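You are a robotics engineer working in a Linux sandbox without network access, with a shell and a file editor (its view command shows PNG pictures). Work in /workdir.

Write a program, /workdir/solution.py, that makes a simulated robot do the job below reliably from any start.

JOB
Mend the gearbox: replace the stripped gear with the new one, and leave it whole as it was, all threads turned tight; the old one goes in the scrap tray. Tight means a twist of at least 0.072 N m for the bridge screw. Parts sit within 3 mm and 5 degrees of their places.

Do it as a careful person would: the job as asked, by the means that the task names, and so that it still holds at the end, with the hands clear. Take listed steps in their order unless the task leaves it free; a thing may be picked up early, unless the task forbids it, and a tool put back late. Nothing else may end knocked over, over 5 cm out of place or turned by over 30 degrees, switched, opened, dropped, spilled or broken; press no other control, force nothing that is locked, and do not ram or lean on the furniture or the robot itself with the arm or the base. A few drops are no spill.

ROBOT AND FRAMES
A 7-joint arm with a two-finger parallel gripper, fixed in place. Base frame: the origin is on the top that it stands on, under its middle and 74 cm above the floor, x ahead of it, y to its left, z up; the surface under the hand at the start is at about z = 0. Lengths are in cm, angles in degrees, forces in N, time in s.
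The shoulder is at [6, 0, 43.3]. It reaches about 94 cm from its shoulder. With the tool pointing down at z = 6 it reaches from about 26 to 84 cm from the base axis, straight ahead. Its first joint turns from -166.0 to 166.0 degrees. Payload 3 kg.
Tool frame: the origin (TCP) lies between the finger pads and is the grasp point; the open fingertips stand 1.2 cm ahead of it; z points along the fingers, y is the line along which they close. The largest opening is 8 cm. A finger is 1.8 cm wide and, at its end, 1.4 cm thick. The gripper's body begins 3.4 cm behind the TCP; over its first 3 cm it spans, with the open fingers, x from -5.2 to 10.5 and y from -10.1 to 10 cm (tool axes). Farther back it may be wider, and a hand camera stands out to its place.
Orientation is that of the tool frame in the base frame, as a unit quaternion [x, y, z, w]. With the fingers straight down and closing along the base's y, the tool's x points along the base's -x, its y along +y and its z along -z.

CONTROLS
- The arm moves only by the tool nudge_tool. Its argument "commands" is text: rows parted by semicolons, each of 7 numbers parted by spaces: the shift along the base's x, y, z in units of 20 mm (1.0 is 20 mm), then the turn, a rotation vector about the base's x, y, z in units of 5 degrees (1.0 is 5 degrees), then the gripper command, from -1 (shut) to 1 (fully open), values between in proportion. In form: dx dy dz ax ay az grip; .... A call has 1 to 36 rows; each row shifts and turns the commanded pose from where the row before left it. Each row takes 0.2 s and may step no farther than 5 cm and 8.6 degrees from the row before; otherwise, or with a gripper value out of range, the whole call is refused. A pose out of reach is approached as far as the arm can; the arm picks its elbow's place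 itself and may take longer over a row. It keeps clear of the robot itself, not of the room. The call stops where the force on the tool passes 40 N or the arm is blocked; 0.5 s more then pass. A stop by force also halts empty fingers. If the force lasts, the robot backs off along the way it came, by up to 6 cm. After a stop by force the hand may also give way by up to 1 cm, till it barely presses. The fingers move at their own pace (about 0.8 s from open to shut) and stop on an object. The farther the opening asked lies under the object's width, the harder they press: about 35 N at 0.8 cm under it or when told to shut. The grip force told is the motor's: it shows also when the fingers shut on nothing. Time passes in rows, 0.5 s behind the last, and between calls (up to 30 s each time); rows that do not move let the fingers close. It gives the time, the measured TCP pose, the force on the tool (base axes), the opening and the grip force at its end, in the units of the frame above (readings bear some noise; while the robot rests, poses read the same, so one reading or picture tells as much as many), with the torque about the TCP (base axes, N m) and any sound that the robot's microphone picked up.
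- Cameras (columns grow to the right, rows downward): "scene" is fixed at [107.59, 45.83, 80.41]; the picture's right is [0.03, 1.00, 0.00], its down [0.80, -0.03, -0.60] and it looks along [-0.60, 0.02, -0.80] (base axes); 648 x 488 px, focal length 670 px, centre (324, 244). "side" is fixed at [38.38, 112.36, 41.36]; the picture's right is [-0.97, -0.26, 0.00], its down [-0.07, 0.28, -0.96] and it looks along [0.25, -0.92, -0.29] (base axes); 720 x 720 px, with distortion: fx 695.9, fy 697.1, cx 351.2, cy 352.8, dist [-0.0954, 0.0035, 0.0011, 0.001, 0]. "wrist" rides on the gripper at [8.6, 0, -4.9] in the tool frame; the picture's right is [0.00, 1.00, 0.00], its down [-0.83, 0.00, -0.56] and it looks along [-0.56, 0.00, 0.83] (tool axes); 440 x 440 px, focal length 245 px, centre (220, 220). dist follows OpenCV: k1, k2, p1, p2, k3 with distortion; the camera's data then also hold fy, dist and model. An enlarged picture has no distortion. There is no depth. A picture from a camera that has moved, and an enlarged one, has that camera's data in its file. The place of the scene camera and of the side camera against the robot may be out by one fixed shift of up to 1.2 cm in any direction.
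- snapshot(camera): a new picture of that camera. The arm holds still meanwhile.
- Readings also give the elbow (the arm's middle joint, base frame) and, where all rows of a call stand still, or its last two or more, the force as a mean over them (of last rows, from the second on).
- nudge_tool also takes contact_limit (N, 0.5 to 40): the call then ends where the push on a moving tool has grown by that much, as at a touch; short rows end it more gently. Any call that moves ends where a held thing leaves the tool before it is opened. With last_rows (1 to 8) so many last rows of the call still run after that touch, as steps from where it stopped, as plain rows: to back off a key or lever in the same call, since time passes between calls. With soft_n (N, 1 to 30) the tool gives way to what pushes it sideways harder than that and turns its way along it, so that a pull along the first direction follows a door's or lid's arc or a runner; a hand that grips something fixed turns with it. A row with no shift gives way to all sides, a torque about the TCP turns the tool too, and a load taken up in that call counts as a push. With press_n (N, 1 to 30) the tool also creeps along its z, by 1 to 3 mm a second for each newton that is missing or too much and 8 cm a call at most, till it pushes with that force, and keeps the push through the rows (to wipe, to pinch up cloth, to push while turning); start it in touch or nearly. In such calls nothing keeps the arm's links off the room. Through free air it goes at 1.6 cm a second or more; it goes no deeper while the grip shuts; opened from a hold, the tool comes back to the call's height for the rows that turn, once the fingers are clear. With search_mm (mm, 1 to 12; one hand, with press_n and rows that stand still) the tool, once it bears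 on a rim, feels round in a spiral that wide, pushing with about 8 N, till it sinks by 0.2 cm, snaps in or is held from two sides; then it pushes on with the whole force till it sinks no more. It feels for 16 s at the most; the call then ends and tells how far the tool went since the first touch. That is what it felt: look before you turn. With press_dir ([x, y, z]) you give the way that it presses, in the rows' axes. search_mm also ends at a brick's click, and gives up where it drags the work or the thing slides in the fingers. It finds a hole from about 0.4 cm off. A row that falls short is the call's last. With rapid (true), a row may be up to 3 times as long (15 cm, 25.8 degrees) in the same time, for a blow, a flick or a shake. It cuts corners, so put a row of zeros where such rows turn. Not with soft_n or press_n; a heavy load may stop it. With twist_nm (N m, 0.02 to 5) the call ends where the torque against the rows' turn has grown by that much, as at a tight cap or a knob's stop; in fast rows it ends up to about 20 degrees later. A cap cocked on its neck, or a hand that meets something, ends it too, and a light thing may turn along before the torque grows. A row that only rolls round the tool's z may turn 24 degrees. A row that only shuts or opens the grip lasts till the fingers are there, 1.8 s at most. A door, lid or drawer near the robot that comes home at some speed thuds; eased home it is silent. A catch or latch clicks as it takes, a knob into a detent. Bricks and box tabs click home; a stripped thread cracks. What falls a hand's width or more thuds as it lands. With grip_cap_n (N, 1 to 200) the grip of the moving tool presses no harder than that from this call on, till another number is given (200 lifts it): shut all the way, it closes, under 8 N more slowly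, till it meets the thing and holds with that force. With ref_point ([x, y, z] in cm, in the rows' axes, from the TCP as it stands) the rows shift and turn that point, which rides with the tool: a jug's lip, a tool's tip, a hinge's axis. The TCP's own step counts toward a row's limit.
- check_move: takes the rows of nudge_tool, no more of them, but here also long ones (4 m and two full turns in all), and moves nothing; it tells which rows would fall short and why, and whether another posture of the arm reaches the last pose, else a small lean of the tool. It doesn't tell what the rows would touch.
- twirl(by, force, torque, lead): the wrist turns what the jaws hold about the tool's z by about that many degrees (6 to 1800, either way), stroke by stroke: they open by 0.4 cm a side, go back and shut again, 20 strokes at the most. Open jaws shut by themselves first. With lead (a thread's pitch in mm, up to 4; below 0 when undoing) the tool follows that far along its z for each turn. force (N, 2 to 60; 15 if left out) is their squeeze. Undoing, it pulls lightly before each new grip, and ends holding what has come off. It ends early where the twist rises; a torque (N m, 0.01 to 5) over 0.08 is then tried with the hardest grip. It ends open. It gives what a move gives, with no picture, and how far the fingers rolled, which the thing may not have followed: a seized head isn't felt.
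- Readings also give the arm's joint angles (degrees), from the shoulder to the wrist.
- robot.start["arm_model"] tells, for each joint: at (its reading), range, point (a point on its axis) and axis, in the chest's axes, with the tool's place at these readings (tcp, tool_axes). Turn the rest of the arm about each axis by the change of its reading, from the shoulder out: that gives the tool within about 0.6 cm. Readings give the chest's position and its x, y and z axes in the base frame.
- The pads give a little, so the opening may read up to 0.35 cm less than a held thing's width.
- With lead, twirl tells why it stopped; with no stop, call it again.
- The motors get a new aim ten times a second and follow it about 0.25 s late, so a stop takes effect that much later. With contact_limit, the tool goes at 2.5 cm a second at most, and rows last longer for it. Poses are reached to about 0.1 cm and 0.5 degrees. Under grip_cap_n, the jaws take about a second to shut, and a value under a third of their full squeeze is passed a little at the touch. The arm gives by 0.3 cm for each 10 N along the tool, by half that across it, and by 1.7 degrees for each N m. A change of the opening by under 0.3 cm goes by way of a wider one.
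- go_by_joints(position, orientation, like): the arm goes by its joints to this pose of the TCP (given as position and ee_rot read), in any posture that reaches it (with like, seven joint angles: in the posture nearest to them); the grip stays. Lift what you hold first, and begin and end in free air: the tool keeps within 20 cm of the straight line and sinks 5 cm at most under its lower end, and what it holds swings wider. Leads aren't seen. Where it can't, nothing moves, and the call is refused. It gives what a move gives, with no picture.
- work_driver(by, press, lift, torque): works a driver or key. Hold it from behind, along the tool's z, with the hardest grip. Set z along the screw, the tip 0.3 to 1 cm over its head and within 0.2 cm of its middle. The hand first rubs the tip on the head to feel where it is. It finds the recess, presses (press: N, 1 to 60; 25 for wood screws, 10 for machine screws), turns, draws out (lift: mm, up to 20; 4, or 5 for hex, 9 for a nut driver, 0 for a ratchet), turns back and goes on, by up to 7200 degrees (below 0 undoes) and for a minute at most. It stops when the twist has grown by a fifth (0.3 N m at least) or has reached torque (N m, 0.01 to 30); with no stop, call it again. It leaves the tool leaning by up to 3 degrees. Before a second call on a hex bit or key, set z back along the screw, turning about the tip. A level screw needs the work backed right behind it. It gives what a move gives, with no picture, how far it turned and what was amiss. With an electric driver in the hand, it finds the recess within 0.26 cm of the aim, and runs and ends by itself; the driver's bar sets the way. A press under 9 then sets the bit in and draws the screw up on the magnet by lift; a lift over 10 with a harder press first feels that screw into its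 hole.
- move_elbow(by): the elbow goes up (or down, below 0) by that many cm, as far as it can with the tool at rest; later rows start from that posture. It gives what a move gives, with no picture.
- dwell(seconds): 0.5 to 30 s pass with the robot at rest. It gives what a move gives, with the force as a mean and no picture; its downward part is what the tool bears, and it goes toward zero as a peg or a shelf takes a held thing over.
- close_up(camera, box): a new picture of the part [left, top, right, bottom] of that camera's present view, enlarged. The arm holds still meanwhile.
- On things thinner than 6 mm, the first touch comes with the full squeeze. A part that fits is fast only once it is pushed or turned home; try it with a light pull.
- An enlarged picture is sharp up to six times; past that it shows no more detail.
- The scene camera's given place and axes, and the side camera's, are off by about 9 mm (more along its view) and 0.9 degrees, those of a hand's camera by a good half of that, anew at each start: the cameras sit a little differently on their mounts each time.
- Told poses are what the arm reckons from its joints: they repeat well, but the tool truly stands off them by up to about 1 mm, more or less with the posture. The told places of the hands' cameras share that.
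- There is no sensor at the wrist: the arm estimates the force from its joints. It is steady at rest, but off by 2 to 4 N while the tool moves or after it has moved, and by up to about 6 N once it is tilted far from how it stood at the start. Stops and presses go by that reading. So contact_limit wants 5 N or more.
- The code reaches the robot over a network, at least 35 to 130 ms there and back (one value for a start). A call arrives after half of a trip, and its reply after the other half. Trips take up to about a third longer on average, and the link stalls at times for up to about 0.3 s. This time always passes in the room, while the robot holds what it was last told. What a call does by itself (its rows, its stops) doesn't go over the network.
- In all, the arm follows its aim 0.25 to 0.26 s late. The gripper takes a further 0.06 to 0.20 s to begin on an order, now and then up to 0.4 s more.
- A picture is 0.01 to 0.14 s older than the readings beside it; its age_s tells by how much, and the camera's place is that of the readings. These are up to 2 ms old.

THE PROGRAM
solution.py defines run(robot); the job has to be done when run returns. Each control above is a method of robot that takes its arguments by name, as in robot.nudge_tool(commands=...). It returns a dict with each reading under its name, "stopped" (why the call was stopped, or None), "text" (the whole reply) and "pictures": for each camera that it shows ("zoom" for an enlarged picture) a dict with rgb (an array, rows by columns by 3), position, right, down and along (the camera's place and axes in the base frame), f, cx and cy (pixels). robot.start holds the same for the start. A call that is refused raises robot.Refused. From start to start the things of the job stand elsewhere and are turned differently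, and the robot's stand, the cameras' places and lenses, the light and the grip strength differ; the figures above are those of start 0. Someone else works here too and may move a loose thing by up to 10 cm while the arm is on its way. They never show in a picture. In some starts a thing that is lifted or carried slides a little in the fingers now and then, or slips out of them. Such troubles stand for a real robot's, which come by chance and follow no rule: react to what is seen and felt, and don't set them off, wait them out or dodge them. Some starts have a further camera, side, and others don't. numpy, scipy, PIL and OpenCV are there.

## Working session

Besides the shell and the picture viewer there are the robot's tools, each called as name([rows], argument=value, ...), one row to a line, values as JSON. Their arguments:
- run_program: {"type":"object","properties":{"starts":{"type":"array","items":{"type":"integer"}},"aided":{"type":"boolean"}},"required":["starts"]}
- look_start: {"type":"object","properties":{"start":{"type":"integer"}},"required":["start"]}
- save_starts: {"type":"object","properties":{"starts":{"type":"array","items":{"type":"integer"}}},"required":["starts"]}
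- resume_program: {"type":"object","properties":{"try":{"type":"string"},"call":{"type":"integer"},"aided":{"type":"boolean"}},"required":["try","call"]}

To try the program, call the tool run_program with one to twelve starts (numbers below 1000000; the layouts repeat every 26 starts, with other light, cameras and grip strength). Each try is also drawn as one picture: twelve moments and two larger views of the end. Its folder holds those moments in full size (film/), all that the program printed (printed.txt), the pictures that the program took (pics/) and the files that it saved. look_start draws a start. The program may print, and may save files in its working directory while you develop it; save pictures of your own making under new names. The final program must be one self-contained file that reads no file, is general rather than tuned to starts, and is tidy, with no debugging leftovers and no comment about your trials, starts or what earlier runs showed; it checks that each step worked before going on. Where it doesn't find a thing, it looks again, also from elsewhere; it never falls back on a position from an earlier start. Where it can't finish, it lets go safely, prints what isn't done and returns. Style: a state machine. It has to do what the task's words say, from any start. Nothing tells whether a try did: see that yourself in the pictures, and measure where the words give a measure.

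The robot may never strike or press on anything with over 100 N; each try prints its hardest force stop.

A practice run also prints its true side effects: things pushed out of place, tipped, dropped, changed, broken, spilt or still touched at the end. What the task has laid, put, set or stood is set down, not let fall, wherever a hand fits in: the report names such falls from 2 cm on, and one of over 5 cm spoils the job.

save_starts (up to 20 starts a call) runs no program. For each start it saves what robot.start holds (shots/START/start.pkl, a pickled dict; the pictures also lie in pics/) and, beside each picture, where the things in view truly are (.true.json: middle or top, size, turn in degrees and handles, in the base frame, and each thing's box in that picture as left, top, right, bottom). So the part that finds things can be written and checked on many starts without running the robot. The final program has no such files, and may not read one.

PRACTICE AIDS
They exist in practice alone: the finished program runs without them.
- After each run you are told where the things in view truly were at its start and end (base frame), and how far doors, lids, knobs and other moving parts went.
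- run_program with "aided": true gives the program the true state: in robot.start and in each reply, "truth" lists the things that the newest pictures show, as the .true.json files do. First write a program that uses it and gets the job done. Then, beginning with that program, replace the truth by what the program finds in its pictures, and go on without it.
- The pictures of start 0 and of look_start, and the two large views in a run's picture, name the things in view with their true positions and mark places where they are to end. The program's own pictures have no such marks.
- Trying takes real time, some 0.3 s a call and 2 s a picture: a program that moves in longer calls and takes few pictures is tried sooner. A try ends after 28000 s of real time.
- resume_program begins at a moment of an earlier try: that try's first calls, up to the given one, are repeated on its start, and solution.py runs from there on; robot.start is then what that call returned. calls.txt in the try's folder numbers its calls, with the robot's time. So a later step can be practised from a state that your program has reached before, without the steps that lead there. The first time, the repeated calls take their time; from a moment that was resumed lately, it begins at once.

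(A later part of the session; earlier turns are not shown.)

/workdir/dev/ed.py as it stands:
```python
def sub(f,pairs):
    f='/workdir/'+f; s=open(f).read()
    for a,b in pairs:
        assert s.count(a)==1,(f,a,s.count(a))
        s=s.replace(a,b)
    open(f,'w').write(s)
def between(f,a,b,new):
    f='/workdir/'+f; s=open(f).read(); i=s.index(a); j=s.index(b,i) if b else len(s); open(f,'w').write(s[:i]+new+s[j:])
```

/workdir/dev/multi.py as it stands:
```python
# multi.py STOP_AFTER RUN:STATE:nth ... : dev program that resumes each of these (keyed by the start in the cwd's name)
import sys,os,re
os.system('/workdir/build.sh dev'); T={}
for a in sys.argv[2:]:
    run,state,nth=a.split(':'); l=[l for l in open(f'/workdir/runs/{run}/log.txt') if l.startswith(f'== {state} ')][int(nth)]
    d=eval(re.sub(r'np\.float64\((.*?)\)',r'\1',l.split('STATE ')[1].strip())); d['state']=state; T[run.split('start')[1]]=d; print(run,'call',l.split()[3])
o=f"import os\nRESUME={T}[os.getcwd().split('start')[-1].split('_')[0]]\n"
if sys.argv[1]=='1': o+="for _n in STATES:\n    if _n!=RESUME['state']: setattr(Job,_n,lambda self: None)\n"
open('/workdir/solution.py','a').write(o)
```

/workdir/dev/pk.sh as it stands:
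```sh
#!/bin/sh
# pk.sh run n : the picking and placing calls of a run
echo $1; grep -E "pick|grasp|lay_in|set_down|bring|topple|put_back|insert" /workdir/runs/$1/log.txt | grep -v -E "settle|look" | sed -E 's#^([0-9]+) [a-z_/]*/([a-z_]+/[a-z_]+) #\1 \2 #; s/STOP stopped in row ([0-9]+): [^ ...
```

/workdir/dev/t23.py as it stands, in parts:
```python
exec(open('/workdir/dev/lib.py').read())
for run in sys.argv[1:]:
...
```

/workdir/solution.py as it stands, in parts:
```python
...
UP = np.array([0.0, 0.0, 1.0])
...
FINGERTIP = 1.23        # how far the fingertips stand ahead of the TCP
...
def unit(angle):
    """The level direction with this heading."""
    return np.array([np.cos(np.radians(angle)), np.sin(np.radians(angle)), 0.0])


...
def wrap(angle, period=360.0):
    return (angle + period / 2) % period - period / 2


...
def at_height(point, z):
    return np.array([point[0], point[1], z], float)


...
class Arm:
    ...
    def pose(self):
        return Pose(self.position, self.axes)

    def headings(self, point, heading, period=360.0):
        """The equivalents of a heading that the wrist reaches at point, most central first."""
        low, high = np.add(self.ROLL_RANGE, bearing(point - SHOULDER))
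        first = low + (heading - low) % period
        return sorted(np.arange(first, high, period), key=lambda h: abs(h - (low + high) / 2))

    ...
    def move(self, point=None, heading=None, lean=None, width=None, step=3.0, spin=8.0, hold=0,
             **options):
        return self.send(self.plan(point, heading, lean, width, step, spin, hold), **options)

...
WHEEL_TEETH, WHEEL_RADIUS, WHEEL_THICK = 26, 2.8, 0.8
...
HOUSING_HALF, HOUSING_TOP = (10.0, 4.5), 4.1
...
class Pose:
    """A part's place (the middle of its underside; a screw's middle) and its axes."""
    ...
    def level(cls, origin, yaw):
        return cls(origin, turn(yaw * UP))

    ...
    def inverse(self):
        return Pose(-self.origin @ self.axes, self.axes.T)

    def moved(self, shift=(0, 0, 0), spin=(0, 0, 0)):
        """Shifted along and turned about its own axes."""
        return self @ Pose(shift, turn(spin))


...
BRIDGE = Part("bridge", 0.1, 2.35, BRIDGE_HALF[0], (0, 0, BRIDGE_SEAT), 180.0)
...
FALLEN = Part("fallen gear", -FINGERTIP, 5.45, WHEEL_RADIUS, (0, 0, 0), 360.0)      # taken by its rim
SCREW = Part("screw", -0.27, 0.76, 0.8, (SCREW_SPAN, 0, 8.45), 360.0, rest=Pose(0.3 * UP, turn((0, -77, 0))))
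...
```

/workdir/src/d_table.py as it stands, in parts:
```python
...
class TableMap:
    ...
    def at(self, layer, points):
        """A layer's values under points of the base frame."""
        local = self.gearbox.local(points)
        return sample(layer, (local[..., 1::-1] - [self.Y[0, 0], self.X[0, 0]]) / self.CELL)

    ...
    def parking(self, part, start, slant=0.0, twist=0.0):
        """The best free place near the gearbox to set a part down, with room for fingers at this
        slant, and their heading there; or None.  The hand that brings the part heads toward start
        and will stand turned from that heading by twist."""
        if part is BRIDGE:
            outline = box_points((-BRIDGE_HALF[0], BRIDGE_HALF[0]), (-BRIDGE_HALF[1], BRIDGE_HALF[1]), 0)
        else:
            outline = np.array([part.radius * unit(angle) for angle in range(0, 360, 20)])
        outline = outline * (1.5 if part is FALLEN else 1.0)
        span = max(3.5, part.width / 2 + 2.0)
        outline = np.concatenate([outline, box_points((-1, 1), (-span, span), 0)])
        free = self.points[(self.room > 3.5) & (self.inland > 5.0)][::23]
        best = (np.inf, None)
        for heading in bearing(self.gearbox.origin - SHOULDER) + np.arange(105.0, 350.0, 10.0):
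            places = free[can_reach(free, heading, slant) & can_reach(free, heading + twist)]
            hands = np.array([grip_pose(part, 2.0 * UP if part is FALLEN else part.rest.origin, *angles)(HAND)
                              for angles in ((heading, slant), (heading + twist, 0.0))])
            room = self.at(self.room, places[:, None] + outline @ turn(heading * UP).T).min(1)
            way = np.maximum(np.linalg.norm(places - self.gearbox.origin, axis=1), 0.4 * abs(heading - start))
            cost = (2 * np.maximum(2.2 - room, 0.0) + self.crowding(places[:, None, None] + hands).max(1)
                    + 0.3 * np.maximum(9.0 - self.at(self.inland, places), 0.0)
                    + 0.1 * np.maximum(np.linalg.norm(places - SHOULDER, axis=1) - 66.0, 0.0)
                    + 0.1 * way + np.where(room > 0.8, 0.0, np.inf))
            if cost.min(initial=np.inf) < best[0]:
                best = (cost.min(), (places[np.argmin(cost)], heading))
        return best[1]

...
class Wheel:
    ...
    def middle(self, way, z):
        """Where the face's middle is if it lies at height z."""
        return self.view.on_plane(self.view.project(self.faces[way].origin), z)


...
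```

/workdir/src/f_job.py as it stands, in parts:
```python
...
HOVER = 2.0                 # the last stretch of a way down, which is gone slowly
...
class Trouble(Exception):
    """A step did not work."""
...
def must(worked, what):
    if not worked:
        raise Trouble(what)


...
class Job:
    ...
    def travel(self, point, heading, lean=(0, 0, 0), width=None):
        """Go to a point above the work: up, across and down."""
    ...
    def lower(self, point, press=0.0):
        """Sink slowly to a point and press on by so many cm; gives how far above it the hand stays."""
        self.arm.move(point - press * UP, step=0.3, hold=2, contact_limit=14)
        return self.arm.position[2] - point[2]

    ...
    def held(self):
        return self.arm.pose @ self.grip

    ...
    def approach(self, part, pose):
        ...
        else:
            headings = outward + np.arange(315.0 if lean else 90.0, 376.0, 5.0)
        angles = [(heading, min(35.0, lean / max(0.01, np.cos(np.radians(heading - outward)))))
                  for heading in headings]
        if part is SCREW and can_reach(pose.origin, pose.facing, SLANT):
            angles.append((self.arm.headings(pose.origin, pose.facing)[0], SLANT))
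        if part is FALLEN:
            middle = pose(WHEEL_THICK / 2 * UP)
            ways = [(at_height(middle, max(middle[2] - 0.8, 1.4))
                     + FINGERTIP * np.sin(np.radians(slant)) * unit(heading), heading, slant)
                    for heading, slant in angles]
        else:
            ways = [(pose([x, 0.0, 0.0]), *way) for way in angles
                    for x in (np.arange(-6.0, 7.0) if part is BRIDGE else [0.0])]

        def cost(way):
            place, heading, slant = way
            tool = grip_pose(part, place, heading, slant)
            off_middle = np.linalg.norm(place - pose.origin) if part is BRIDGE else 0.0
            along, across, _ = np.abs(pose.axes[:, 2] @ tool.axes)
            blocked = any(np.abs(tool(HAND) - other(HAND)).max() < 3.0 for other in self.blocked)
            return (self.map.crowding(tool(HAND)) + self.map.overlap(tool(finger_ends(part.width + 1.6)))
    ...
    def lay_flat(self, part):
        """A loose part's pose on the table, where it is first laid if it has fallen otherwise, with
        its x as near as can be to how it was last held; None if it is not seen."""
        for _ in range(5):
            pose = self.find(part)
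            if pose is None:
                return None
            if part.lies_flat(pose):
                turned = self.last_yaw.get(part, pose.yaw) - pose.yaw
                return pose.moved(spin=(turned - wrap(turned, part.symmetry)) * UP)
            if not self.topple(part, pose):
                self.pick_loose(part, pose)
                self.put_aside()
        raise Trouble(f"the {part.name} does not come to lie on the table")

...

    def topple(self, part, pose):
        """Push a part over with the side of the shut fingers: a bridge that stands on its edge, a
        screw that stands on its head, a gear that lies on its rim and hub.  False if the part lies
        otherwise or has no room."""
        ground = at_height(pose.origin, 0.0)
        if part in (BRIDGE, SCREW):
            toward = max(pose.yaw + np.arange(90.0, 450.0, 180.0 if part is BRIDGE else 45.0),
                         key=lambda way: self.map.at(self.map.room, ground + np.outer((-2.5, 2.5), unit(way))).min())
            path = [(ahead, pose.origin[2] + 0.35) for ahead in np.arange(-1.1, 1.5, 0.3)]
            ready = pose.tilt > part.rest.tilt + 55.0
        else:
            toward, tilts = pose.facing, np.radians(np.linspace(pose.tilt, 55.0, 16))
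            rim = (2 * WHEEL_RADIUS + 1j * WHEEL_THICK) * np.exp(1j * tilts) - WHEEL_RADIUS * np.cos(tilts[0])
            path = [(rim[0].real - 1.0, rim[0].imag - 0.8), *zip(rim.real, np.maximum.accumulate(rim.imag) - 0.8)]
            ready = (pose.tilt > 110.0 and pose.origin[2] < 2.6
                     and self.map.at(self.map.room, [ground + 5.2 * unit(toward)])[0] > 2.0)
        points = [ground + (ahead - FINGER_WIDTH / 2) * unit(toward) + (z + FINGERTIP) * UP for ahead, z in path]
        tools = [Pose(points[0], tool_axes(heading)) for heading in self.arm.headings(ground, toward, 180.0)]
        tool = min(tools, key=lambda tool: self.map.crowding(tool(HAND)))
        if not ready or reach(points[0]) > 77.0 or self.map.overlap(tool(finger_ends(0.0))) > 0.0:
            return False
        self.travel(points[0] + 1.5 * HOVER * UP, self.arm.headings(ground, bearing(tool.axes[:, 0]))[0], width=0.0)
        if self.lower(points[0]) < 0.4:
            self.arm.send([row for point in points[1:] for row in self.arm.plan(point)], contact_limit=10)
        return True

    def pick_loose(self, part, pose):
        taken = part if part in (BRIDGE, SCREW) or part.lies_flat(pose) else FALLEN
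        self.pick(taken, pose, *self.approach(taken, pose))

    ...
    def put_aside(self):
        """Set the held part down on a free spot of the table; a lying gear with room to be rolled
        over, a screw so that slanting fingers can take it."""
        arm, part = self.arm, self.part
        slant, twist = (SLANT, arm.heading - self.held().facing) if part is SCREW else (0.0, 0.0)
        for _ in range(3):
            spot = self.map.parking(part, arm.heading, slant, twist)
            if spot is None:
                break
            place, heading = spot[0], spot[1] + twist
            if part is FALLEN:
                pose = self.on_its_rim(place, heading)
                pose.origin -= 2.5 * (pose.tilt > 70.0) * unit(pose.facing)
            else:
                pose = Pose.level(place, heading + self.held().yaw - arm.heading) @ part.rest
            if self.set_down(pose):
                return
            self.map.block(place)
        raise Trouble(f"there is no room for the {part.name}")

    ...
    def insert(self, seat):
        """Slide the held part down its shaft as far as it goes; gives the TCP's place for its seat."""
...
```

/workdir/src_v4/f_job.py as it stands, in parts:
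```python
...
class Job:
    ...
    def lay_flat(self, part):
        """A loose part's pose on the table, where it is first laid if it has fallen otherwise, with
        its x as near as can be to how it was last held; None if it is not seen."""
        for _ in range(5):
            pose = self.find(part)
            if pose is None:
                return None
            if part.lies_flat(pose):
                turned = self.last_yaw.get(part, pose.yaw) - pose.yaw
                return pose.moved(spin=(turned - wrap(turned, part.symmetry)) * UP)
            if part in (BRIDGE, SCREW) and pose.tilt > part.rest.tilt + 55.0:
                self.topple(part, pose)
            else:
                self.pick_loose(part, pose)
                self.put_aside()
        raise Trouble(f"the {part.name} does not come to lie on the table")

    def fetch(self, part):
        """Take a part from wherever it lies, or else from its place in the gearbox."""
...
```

```bash
cd /workdir && cat > /tmp/e1.py <<'EOF'
import sys; sys.path.insert(0,'/workdir/dev')
from ed import *
between('src/f_job.py','            if not self.topple(part, pose):','        raise Trouble(f"the {part.name} does not come to lie','''            if part in (BRIDGE, SCREW) and pose.tilt > part.rest.tilt + 55.0:
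                self.topple(part, pose)
                continue
            self.pick_loose(part, pose)
            if pose.tilt > 70.0 and self.part is FALLEN and self.width > 5.1:
                self.turn_face_down()
            self.put_aside()
''')
between('src/f_job.py','    def topple(','    def pick_loose(','''    def topple(self, part, pose):
        """Push over a bridge that stands on its edge, or a screw that stands on its head."""
        top = pose.origin + (FINGERTIP + 0.35) * UP
        toward = max(pose.yaw + np.arange(90.0, 450.0, 180.0 if part is BRIDGE else 45.0),
                     key=lambda way: self.map.at(self.map.room, top + np.outer((-2.5, 2.5), unit(way))).min())
        start = top - 2.0 * unit(toward)
        self.travel(start + HOVER * UP, self.arm.headings(top, toward, 180.0)[0], width=0.0)
        must(self.lower(start) < 0.4, f"the fingers do not get beside the {part.name}")
        self.arm.move(top + 0.4 * unit(toward), step=0.3, contact_limit=10)

    def turn_face_down(self):
        """Draw the lower rim of a gear held across its wheel over the housing's edge, which turns it
        in the fingers so far that it will come to lie flat."""
        arm, inward = self.arm, self.gearbox.yaw - 90.0
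        edge = self.gearbox([6.0, HOUSING_HALF[1], HOUSING_TOP + FINGERTIP + 0.3])
        ahead = abs(wrap(arm.heading - self.held().facing)) < 90.0
        self.travel(edge - 3.3 * unit(inward), arm.headings(edge, inward + 180.0 * (not ahead))[0])
        arm.move(edge + 1.4 * unit(inward), step=0.3, hold=1, contact_limit=30)
        wheel = Pose.level(self.held()(WHEEL_THICK / 2 * UP), inward).moved(spin=(0, -45, 0))
        self.grip = arm.pose.inverse() @ wheel.moved(-WHEEL_THICK / 2 * UP)

''')
between('src/f_job.py','''            ways = [(at_height(middle''','''        else:
            ways = [(pose([x''','''            depths = [1.4 * abs(pose.axes[:, 2] @ unit(heading + 90.0)) - 0.2 for heading, _ in angles]
            ways = [(at_height(middle, max(middle[2] - depth, 1.4))
                     + FINGERTIP * np.sin(np.radians(slant)) * unit(heading), heading, slant)
                    for depth, (heading, slant) in zip(depths, angles)]
''')
sub('src/f_job.py',[
('''                pose.origin -= 2.5 * (pose.tilt > 70.0) * unit(pose.facing)
''',''),
('''        """Set the held part down on a free spot of the table; a lying gear with room to be rolled
        over, a screw so that slanting fingers can take it."""''','''        """Set the held part down on a free spot of the table; a screw so that slanting fingers can take it."""'''),
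])
sub('src/d_table.py',[('''        outline = outline * (1.5 if part is FALLEN else 1.0)
''',''),])
EOF
python3 /tmp/e1.py; python3 dev/multi.py 1 046_start200:fit_new_gear:2 046_start207:fit_new_gear:1 046_start202:fit_new_gear:1 046_start204:fit_new_gear:1  046_start210:scrap_old_gear:1 >/dev/null; cat >> solution.py <<'EOF'
ATTEMPTS=1
EOF
sed -i 's/pick|grasp|lay_in/pick|grasp|turn_face|lay_in/' dev/pk.sh
```

```text
(no output)
```

resume_program(try="046_start202", call=144, aided=true)

```text
start 202: the program ran to its end; ended at 505 s after 51 calls; force stops 0; side effects: gd new is still touched; picture: runs/065_start202/film.png
truly, at the start (base frame, cm): steel pinion middle [56.4, 27.0, 5.8], turned 135.0 degrees; new gear middle [62.1, 31.9, 1.6], turned -142.0 degrees; brass gear middle [51.1, 32.4, 6.3], turned 135.0 degrees; bridge plate middle [53.7, 29.7, 7.7], turned 135.0 degrees; bridge screw middle [59.3, 24.1, 7.6], turned 135.0 degrees; bridge screw middle [48.2, 35.3, 7.6], turned 135.0 degrees; stripped gear middle [53.6, 29.5, 5.8], turned 135.0 degrees; scrap top [66.8, 12.1, 0.4], turned 120.0 degrees; leaflet middle [39.0, 7.3, 13.3], turned 142.0 degrees; label roll middle [60.1, -31.8, 13.5], turned 135.0 degrees; label printer power switch middle [42.4, -43.5, 16.9], turned to 0.0 degrees (shut 0.0, open 90.0); label printer print key middle [44.8, -47.0, 16.7], slid to -0.0 (shut 0.0, open 0.2); scrap tray middle [66.8, 12.1, 1.4], turned 120.0 degrees
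truly, at the end (base frame, cm): steel pinion middle [56.4, 27.0, 5.8], turned 135.0 degrees; new gear middle [53.7, 29.7, 5.8], turned 163.0 degrees; brass gear middle [61.1, 34.2, 1.0], turned 39.0 degrees; bridge plate middle [33.3, 33.7, 0.3], turned 117.0 degrees; bridge screw middle [37.0, 26.6, 0.8], turned 109.0 degrees; bridge screw middle [29.8, 40.7, 0.8], turned -166.0 degrees; stripped gear middle [66.7, 11.9, 2.0], turned 107.0 degrees; scrap top [66.8, 12.1, 0.4], turned 120.0 degrees; cross screwdriver middle [42.3, 46.1, 1.5], turned -132.0 degrees; scrap tray middle [66.8, 12.1, 1.4], turned 120.0 degrees; leaflet middle [39.0, 7.3, 13.3], turned 142.0 degrees
truly, parts that move: label printer power switch turns from 0 (shut) to 90 (open) degrees: 0 at the start, 0 to 0 on the way, 0 at the end; label printer print key slides from 0 (shut) to 2 (open) mm: -0 at the start, -0 to -0 on the way, -0 at the end
t 505.2 calls 49
```

```bash
cd /workdir; for r in $(ls runs | tail -1); do dev/pk.sh $r 30 140 | grep -v "pick/travel"; done
```

```text
065_start202
10 pick/lower p[-2.45,-6.57,3.62] h36 o7.01 F[2,0,-1]
11 pick/grasp p[-2.45,-6.57,3.61] h36 o5.5 F[1,0,0]
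12 pick_loose/pick p[-2.45,-6.55,8.67] h36 o5.5 F[2,0,0] |new [-2.2,-6.1,7.6] y94 t154
13 turn_face_down/travel p[5.97,7.75,5.68] h45 o5.5 F[2,0,0] |new [6.1,8.1,4.5] y102 t162
14 lay_flat/turn_face_down p[5.96,3.04,6.2] h45 o5.5 F[-4,-3,13] |new [6.1,3.8,5.3] y107 t137
15 bring/travel p[-17.19,-9.24,4.35] h17 o5.5 F[2,0,0] |new [-16.7,-8.6,3.5] y79 t137
16 set_down/lower p[-17.25,-9.31,2.44] h17 o5.5 F[0,-1,5] |new [-16.8,-8.6,1.6] y79 t136
17 set_down/release p[-17.24,-9.31,2.44] h17 o6.69 F[1,1,0] |new [-16.9,-8.6,1.6] y81 t132
26 pick/lower p[-17.45,-9.18,2.4] h9 o7.1 F[1,1,1]
27 pick/grasp p[-17.45,-9.18,2.41] h9 o5.47 F[1,1,1]
28 pick_loose/pick p[-17.48,-9.15,8.91] h9 o5.47 F[1,1,0] |new [-16.9,-8.5,8.0] y81 t132
29 turn_face_down/travel p[5.99,7.87,5.6] h45 o5.47 F[1,0,1] |new [6.0,8.7,4.7] y116 t132
30 lay_flat/turn_face_down p[5.95,3.16,5.95] h45 o5.47 F[-2,-3,9] |new [6.0,4.3,6.7] y146 t61
31 bring/travel p[14.3,-7.45,4.51] h-43 o5.47 F[1,-1,0] |new [15.5,-7.5,5.2] y58 t61
32 set_down/lower p[14.26,-7.47,2.49] h-43 o5.47 F[0,0,3] |new [15.5,-7.5,3.2] y58 t61
33 set_down/release p[14.24,-7.46,2.49] h-43 o6.66 F[1,0,1] |new [13.3,-6.9,1.6] y68 t0
42 pick/lower p[13.27,-6.88,3.52] h-135 o3.14 F[0,0,0]
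43 pick/grasp p[13.27,-6.88,3.52] h-135 o1.41 F[0,2,-1]
44 pick_loose/pick p[13.23,-6.94,4.02] h-135 o1.41 F[2,0,0] |new [13.3,-6.9,2.1] y68 t0 in[0.03,0.02,1.92]
45 bring/travel p[0.09,-0.16,12.76] h-41 o1.41 F[3,0,-1] |new [0.1,-0.1,10.8] y162 t0 in[-0.03,0.04,1.96]
47 insert/lower p[0.02,-0.09,7.71] h-40 o1.41 F[-1,0,3] |new [0.0,-0.0,5.8] y163 t0 in[-0.03,0.04,1.91]
```

```bash
cd /workdir && sed -i 's/arm.move(edge + 1.4 \* unit(inward), step=0.3, hold=1, contact_limit=30)/arm.move(edge + 1.8 * unit(inward), step=0.3, hold=1, contact_limit=30)/; s/moved(spin=(0, -45, 0))/moved(spin=(0, -50, 0))/' src/f_job.py && grep -n "1.8 \* unit(inward)" src/f_job.py && python3 dev/multi.py 1 046_start200:fit_new_gear:2 046_start207:fit_new_gear:1 046_start204:fit_new_gear:1 >/dev/null; echo "ATTEMPTS=4" >> solution.py
```

```text
382:        arm.move(edge + 1.8 * unit(inward), step=0.3, hold=1, contact_limit=30)
```

resume_program(try="046_start200", call=158, aided=true)

```text
start 200: the program ran to its end; ended at 523 s after 60 calls; force stops 0; side effects: gd new is still touched; picture: runs/066_start200/film.png
truly, at the start (base frame, cm): steel pinion middle [60.0, 44.7, 5.8], turned 135.0 degrees; new gear middle [68.5, 46.8, 1.6], turned 55.0 degrees; brass gear middle [54.6, 50.1, 6.3], turned 135.0 degrees; bridge plate middle [57.3, 47.4, 7.7], turned 135.0 degrees; bridge screw middle [62.9, 41.8, 7.6], turned 135.0 degrees; bridge screw middle [51.7, 53.0, 7.6], turned 135.0 degrees; stripped gear middle [57.1, 47.2, 5.8], turned 135.0 degrees; scrap top [74.2, 29.8, 0.4], turned 166.0 degrees; label roll middle [63.6, -14.1, 13.5], turned 135.0 degrees; leaflet middle [36.2, 26.6, 13.3], turned 117.0 degrees; label printer power switch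 middle [45.9, -25.8, 16.9], turned to 0.0 degrees (shut 0.0, open 90.0); label printer print key middle [48.3, -29.3, 16.7], slid to -0.0 (shut 0.0, open 0.2); scrap tray middle [74.2, 29.8, 1.4], turned 166.0 degrees
truly, at the end (base frame, cm): steel pinion middle [60.0, 44.7, 5.8], turned 136.0 degrees; new gear middle [57.3, 47.4, 5.8], turned -74.0 degrees; brass gear middle [44.5, 53.6, 1.6], turned 121.0 degrees; bridge plate middle [61.1, 27.1, 0.3], turned 118.0 degrees; bridge screw middle [64.8, 20.0, 0.8], turned 103.0 degrees; bridge screw middle [57.4, 34.0, 0.8], turned -164.0 degrees; stripped gear middle [74.6, 29.4, 2.0], turned 173.0 degrees; scrap top [74.2, 29.8, 0.4], turned 166.0 degrees; cross screwdriver middle [45.7, 58.9, 1.5], turned -124.0 degrees; scrap tray middle [74.2, 29.8, 1.4], turned 166.0 degrees; leaflet middle [36.2, 26.6, 13.3], turned 117.0 degrees
truly, parts that move: label printer power switch turns from 0 (shut) to 90 (open) degrees: 0 at the start, 0 to 0 on the way, 0 at the end; label printer print key slides from 0 (shut) to 2 (open) mm: -0 at the start, -0 to -0 on the way, -0 at the end
fit_new_gear: the new gear has slipped out
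t 522.6 calls 58
```

resume_program(try="046_start207", call=177, aided=true)

```text
start 207: the program ran to its end; ended at 633 s after 85 calls; force stops 0; side effects: none; picture: runs/067_start207/film.png
truly, at the start (base frame, cm): steel pinion middle [60.0, 30.5, 5.8], turned 135.0 degrees; new gear middle [68.9, 32.3, 1.6], turned -97.0 degrees; brass gear middle [54.6, 35.9, 6.3], turned 135.0 degrees; bridge plate middle [57.3, 33.2, 7.7], turned 135.0 degrees; bridge screw middle [62.9, 27.6, 7.6], turned 135.0 degrees; bridge screw middle [51.7, 38.8, 7.6], turned 135.0 degrees; stripped gear middle [57.1, 33.1, 5.8], turned 135.0 degrees; scrap top [73.0, 15.4, 0.4], turned 88.0 degrees; leaflet middle [35.1, 14.2, 13.3], turned 133.0 degrees
truly, at the end (base frame, cm): steel pinion middle [60.0, 30.5, 5.8], turned 134.0 degrees; new gear middle [57.3, 33.2, 5.8], turned -73.0 degrees; brass gear middle [41.2, 33.3, 1.0], turned 56.0 degrees; bridge plate middle [41.0, 36.8, 0.3], turned 138.0 degrees; bridge screw middle [43.9, 32.4, 0.8], turned -39.0 degrees; bridge screw middle [35.2, 42.1, 0.8], turned -144.0 degrees; stripped gear middle [73.0, 15.1, 2.0], turned 103.0 degrees; scrap top [73.0, 15.4, 0.4], turned 88.0 degrees; cross screwdriver middle [43.3, 50.7, 1.5], turned -155.0 degrees; scrap tray middle [73.0, 15.4, 1.4], turned 88.0 degrees; leaflet middle [34.4, 13.6, 13.3], turned 134.0 degrees
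fit_new_gear: the fingers have missed the fallen gear
fit_new_gear: the fingers have missed the fallen gear
fit_new_gear: the fallen gear has slipped out
t 632.9 calls 83
```

```bash
cd /workdir; for r in $(ls runs | tail -2); do dev/pk.sh $r 30 140 | grep -v "pick/travel"; done
```

```text
066_start200
13 pick/lower p[-7.63,-9.61,2.52] h53 o6.99 F[1,-1,1]
14 pick/grasp p[-7.63,-9.6,2.53] h53 o5.45 F[1,-2,1]
15 pick_loose/pick p[-7.68,-9.63,8.77] h53 o5.45 F[-1,-1,0] |new [-7.4,-10.5,7.8] y-40 t132
16 turn_face_down/travel p[5.9,7.78,5.65] h-134 o5.45 F[-1,-1,1] |new [5.7,8.4,4.5] y129 t144
18 lay_flat/turn_face_down p[6.15,2.44,6.48] h-135 o5.47 F[-2,2,14] |new [5.9,3.7,7.1] y154 t65
19 bring/travel p[21.64,7.71,4.46] h-73 o5.47 F[0,-1,0] |new [20.4,8.2,5.1] y-143 t65
21 set_down/lower p[21.73,7.8,2.48] h-72 o5.47 F[-1,-2,4] |new [20.5,8.2,3.2] y-142 t64
22 set_down/release p[21.73,7.8,2.48] h-72 o6.69 F[-1,-3,1] |new [21.6,7.8,1.6] y-131 t0
33 pick/lower p[21.52,7.9,3.55] h-68 o3.06 F[0,-2,0]
34 pick/grasp p[21.53,7.89,3.57] h-68 o1.43 F[1,-2,-1] |new [21.6,7.8,1.6] y-135 t0
35 pick_loose/pick p[21.53,7.98,4.13] h-68 o1.43 F[0,-2,-1] |new [21.7,7.9,2.1] y-135 t0 in[-0.16,-0.0,2.03]
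36 bring/travel p[20.26,7.55,12.94] h-66 o0.0 F[2,-5,0] STOP |new [21.5,8.3,1.6] y-132 t0 in[-0.88,1.18,11.34]
50 pick/lower p[21.56,8.31,3.54] h-68 o3.15 F[0,-1,1]
51 pick/grasp p[21.56,8.31,3.54] h-68 o1.43 F[-1,-2,1] |new [21.5,8.3,1.6] y-133 t0
52 pick_loose/pick p[21.55,8.32,4.13] h-68 o1.43 F[-1,-1,0] |new [21.5,8.3,2.2] y-133 t0 in[0.03,-0.0,1.93]
53 bring/travel p[0.04,0.09,12.78] h-10 o1.43 F[-1,-1,0] |new [-0.0,0.1,10.8] y-75 t0 in[0.04,0.04,1.98]
56 insert/lower p[0.06,-0.0,7.74] h-9 o1.43 F[-1,-2,3] |new [-0.0,-0.0,5.8] y-74 t0 in[0.09,0.01,1.94]
067_start207
10 pick/lower p[-2.81,-10.83,2.42] h12 o7.06 F[-1,1,2] STOP 
11 pick/grasp p[-3.01,-11.05,3.38] h12 o2.76 F[0,1,11] |new [-2.9,-11.3,1.9] y130 t122
12 pick/grasp p[-3.01,-11.08,3.37] h12 o7.0 F[-1,1,2] |new [-2.8,-11.7,1.6] y132 t132
25 pick/lower p[-3.55,-11.21,2.38] h27 o7.0 F[-2,0,1] STOP 
26 pick/grasp p[-3.7,-11.59,3.66] h27 o2.55 F[-1,1,12] |new [-3.6,-12.2,2.1] y147 t117
27 pick/grasp p[-3.75,-11.74,4.04] h27 o7.01 F[0,0,0] |new [-3.5,-12.4,1.6] y141 t132
38 pick/lower p[-4.22,-12.0,2.21] h-94 o7.0 F[-1,2,0]
39 pick/grasp p[-4.23,-11.99,2.19] h-94 o5.33 F[-1,1,0] |new [-3.4,-12.3,1.6] y141 t132
40 pick_loose/pick p[-4.25,-12.03,8.46] h-94 o5.33 F[0,0,-1] |new [-3.4,-12.3,7.8] y141 t132
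41 turn_face_down/travel p[5.94,7.84,5.71] h45 o5.33 F[-2,1,1] |new [5.6,8.6,5.1] y-80 t132
43 lay_flat/turn_face_down p[6.04,4.71,5.53] h45 o0.0 F[0,2,1] STOP |new [5.4,14.5,1.6] y-83 t131 |screw1 [8.7,10.7,0.9] y-34 t167
44 bring/travel p[-12.5,11.3,4.22] h18 o0.0 F[0,0,2]
58 pick/lower p[5.42,15.36,2.67] h41 o7.05 F[-1,0,2] |brass [11.1,11.8,1.3] y53 t159 |screw1 [8.8,10.6,0.8] y-35 t167 |leaflet [2.4,30.0,13.
59 pick/grasp p[5.47,15.38,2.6] h41 o5.47 F[0,1,1] |new [5.5,14.6,1.6] y-83 t131 |brass [11.4,11.3,1.0] y56 t180 |screw1 [8.9,10.0,0.8] y-39
60 pick_loose/pick p[5.49,15.45,8.79] h41 o5.47 F[0,0,-1] |new [5.4,14.6,7.8] y-83 t131
61 turn_face_down/travel p[5.93,7.75,5.71] h-134 o5.47 F[1,2,0] |new [5.9,8.6,4.7] y102 t131
63 lay_flat/turn_face_down p[5.98,2.83,5.81] h-135 o5.47 F[-5,-3,5] |new [6.0,3.9,6.7] y169 t49
64 bring/travel p[-13.26,9.28,4.64] h-102 o5.47 F[0,1,0] |new [-13.8,10.1,5.5] y-158 t49
66 set_down/lower p[-13.17,9.33,2.37] h-102 o5.47 F[-1,0,1] |new [-13.7,10.2,3.3] y-158 t49
67 set_down/release p[-13.18,9.32,2.37] h-102 o6.67 F[-1,0,1] |new [-13.2,9.4,1.6] y-145 t0
77 pick/lower p[-13.18,9.43,3.67] h-102 o3.1 F[0,0,1]
78 pick/grasp p[-13.18,9.44,3.64] h-102 o1.5 F[-1,1,1] |new [-13.2,9.5,1.6] y-145 t0
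79 pick_loose/pick p[-13.18,9.48,4.33] h-102 o1.5 F[0,0,1] |new [-13.2,9.5,2.3] y-145 t0 in[-0.01,0.01,2.03]
80 bring/travel p[0.05,0.05,12.99] h-30 o1.5 F[0,-1,1] |new [0.0,0.1,11.0] y-73 t0 in[0.0,0.02,1.99]
81 insert/lower p[0.01,0.03,7.85] h-30 o1.5 F[3,1,2] |new [-0.0,-0.0,5.9] y-73 t0 in[0.04,-0.03,1.95]
```

```bash
cd /workdir; ls; wc -l src/*.py; cat build.sh; cat src/a_head.py src/b_arm.py
```

```text
__pycache__
build.sh
dev
pics
runs
shots
solution.py
src
src_v1
src_v2
src_v3
src_v4
start0
   73 src/a_head.py
  104 src/b_arm.py
  289 src/c_vision.py
  273 src/d_table.py
  671 src/f_job.py
 1410 total
#!/bin/sh
cd /workdir; cat src/[a-z]_*.py > solution.py
[ "$1" = dev ] && cat dev/spy.py >> solution.py
python3 -m py_compile solution.py && wc -l solution.py
"""Replace the stripped gear of a gearbox with the new one and close the gearbox again.

Lengths are in cm, angles in degrees, forces in N.  The gearbox's own frame has its origin on
the table under the middle shaft and its x along the bridge, toward the brass gear.
"""
from collections import Counter

import cv2
import numpy as np
from scipy import ndimage
from scipy.optimize import least_squares
from scipy.spatial import ConvexHull
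from scipy.spatial.transform import Rotation

UP = np.array([0.0, 0.0, 1.0])
SHOULDER = np.array([6.0, 0.0, 0.0])
FINGERTIP = 1.23        # how far the fingertips stand ahead of the TCP
FINGER_WIDTH = 1.8


def unit(angle):
    """The level direction with this heading."""
    return np.array([np.cos(np.radians(angle)), np.sin(np.radians(angle)), 0.0])


def bearing(vector):
    return float(np.degrees(np.arctan2(vector[1], vector[0])))


def wrap(angle, period=360.0):
    return (angle + period / 2) % period - period / 2


def turn(vector):
    """The rotation matrix of a rotation vector in degrees."""
    return Rotation.from_rotvec(np.radians(vector)).as_matrix()


def at_height(point, z):
    return np.array([point[0], point[1], z], float)


def tool_axes(heading, lean=(0.0, 0.0, 0.0)):
    """The tool pointing down with its camera toward heading, its fingers leaning along lean."""
    x = unit(heading)
    return turn(np.cross(lean, UP)) @ np.column_stack([x, np.cross(-UP, x), -UP])


def attitude(axes):
    """The heading and the lean that give these tool axes."""
    fingers = axes[:, 2]
    lean = unit(bearing(fingers)) * np.degrees(np.arccos(min(1.0, -fingers[2])))
    return bearing((turn(np.cross(lean, UP)).T @ axes)[:, 0]), lean


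def reach(point):
    return float(np.hypot(*(point - SHOULDER)[:2]))


def can_reach(points, heading, slant=0.0):
    """Whether the arm gets at points near the table with the tool so turned, the fingers leaning
    toward the camera by slant."""
    x, y, _ = np.moveaxis(points - SHOULDER, -1, 0)
    roll = heading - np.degrees(np.arctan2(y, x))
    wrist = np.hypot(x, y) - 0.35 * slant * np.cos(np.radians(roll))
    return (np.abs(wrap(roll - 226.0)) < 140.0) & (np.abs(wrist - 57.0) < 16.0) & (np.hypot(x, y) < 75.0)


def lean_to_reach(point):
    """How far the fingers have to lean outward to get at a point near the table."""
    return float(np.interp(reach(point), (75.0, 83.0, 85.5), (0.0, 20.0, 35.0)))


class Arm:
    """Turns goals into rows and keeps track of the commanded pose.

    Headings are not wrapped: the wrist's roll covers ROLL_RANGE, counted from the arm's bearing.
    """

    ROLL_RANGE = (70.0, 382.0)

    def __init__(self, robot):
        self.robot = robot
        self.aim, self.heading, self.lean = np.zeros(3), 0.0, np.zeros(3)
        self.width = robot.start["opening"]
        self.read(robot.start)
        self.adopt()

    def read(self, reply):
        self.reply = reply
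        self.position = np.array(reply["position"], float)
        self.axes = Rotation.from_quat(reply["ee_rot"]).as_matrix()
        self.opening = reply["opening"]
        self.force = np.array(reply.get("mean force", reply["wrist_force"]), float)
        return reply

    def adopt(self, share=1.0):
        """Take the measured pose, or a share of its difference, as the commanded one."""
        heading, lean = attitude(self.axes)
        rough = bearing(self.position - SHOULDER) + 180.0 - self.reply["joint angles"][6]
        self.heading += share * (rough + wrap(heading - rough) - self.heading)
        self.aim = self.aim + share * (self.position - self.aim)
        self.lean = self.lean + share * (lean - self.lean)

    @property
    def pose(self):
        return Pose(self.position, self.axes)

    def headings(self, point, heading, period=360.0):
        """The equivalents of a heading that the wrist reaches at point, most central first."""
        low, high = np.add(self.ROLL_RANGE, bearing(point - SHOULDER))
        first = low + (heading - low) % period
        return sorted(np.arange(first, high, period), key=lambda h: abs(h - (low + high) / 2))

    def row(self, shift=(0, 0, 0), spin=(0, 0, 0)):
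        numbers = [*np.divide(shift, 2.0), *np.divide(spin, 5.0), np.clip(self.width / 4 - 1, -1, 1)]
        return " ".join(f"{number:.5f}" for number in numbers)

    def plan(self, point=None, heading=None, lean=None, width=None, step=3.0, spin=8.0, hold=0):
        """The rows that lead to a pose, which becomes the commanded one."""
        point = self.aim if point is None else np.array(point, float)
        heading = self.heading if heading is None else heading
        lean = self.lean if lean is None else np.array(lean, float)
        self.width = self.width if width is None else width
        angle = np.hypot(heading - self.heading, np.linalg.norm(lean - self.lean))
        count = int(max(1, np.ceil(np.linalg.norm(point - self.aim) / step), np.ceil(angle / spin)))
        rows, axes = [], tool_axes(self.heading, self.lean)
        for part in np.arange(1, count + 1) / count:
            goal = tool_axes(self.heading + part * (heading - self.heading),
                             self.lean + part * (lean - self.lean))
            rows.append(self.row((point - self.aim) / count,
                                 Rotation.from_matrix(goal @ axes.T).as_rotvec(degrees=True)))
            axes = goal
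        self.aim, self.heading, self.lean = point.copy(), heading, lean
        return rows + [self.row()] * hold

    def call(self, control, **arguments):
        """Run a control; False if it was refused or cut short."""
        try:
            reply = self.read(control(**arguments))
        except self.robot.Refused:
            return False
        return not reply["stopped"] and "out of reach" not in reply["text"]

    def send(self, rows, **options):
        for first in range(0, len(rows), 36):
            if not self.call(self.robot.nudge_tool, commands="; ".join(rows[first:first + 36]), **options):
                self.adopt()
                return False
        return True

    def move(self, point=None, heading=None, lean=None, width=None, step=3.0, spin=8.0, hold=0,
             **options):
        return self.send(self.plan(point, heading, lean, width, step, spin, hold), **options)

    def settle(self):
        """In free air, take out what the last move has left beyond its usual scatter."""
        point, heading, lean = self.aim, self.heading, self.lean
        for _ in range(3):
            off_axes = Rotation.from_matrix(self.axes @ tool_axes(heading, lean).T).magnitude()
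            if np.linalg.norm(self.position - point) < 0.1 and np.degrees(off_axes) < 0.6:
                break
            self.adopt(0.6)
            if not self.move(point, heading, lean):
                return False
        return True

    def swing(self, point, heading, lean):
        """Go to a pose high in free air by the joints, ending with the elbow upright."""
        outward = bearing(point - SHOULDER)
        upright = [outward, 0.0, 0.0, 140.0, 0.0, 10.0, outward + 180.0 - heading]
        arrived = self.call(self.robot.go_by_joints, position=point.tolist(), like=np.array(upright).tolist(),
                            orientation=Rotation.from_matrix(tool_axes(heading, lean)).as_quat().tolist())
        self.adopt()
        return arrived
```

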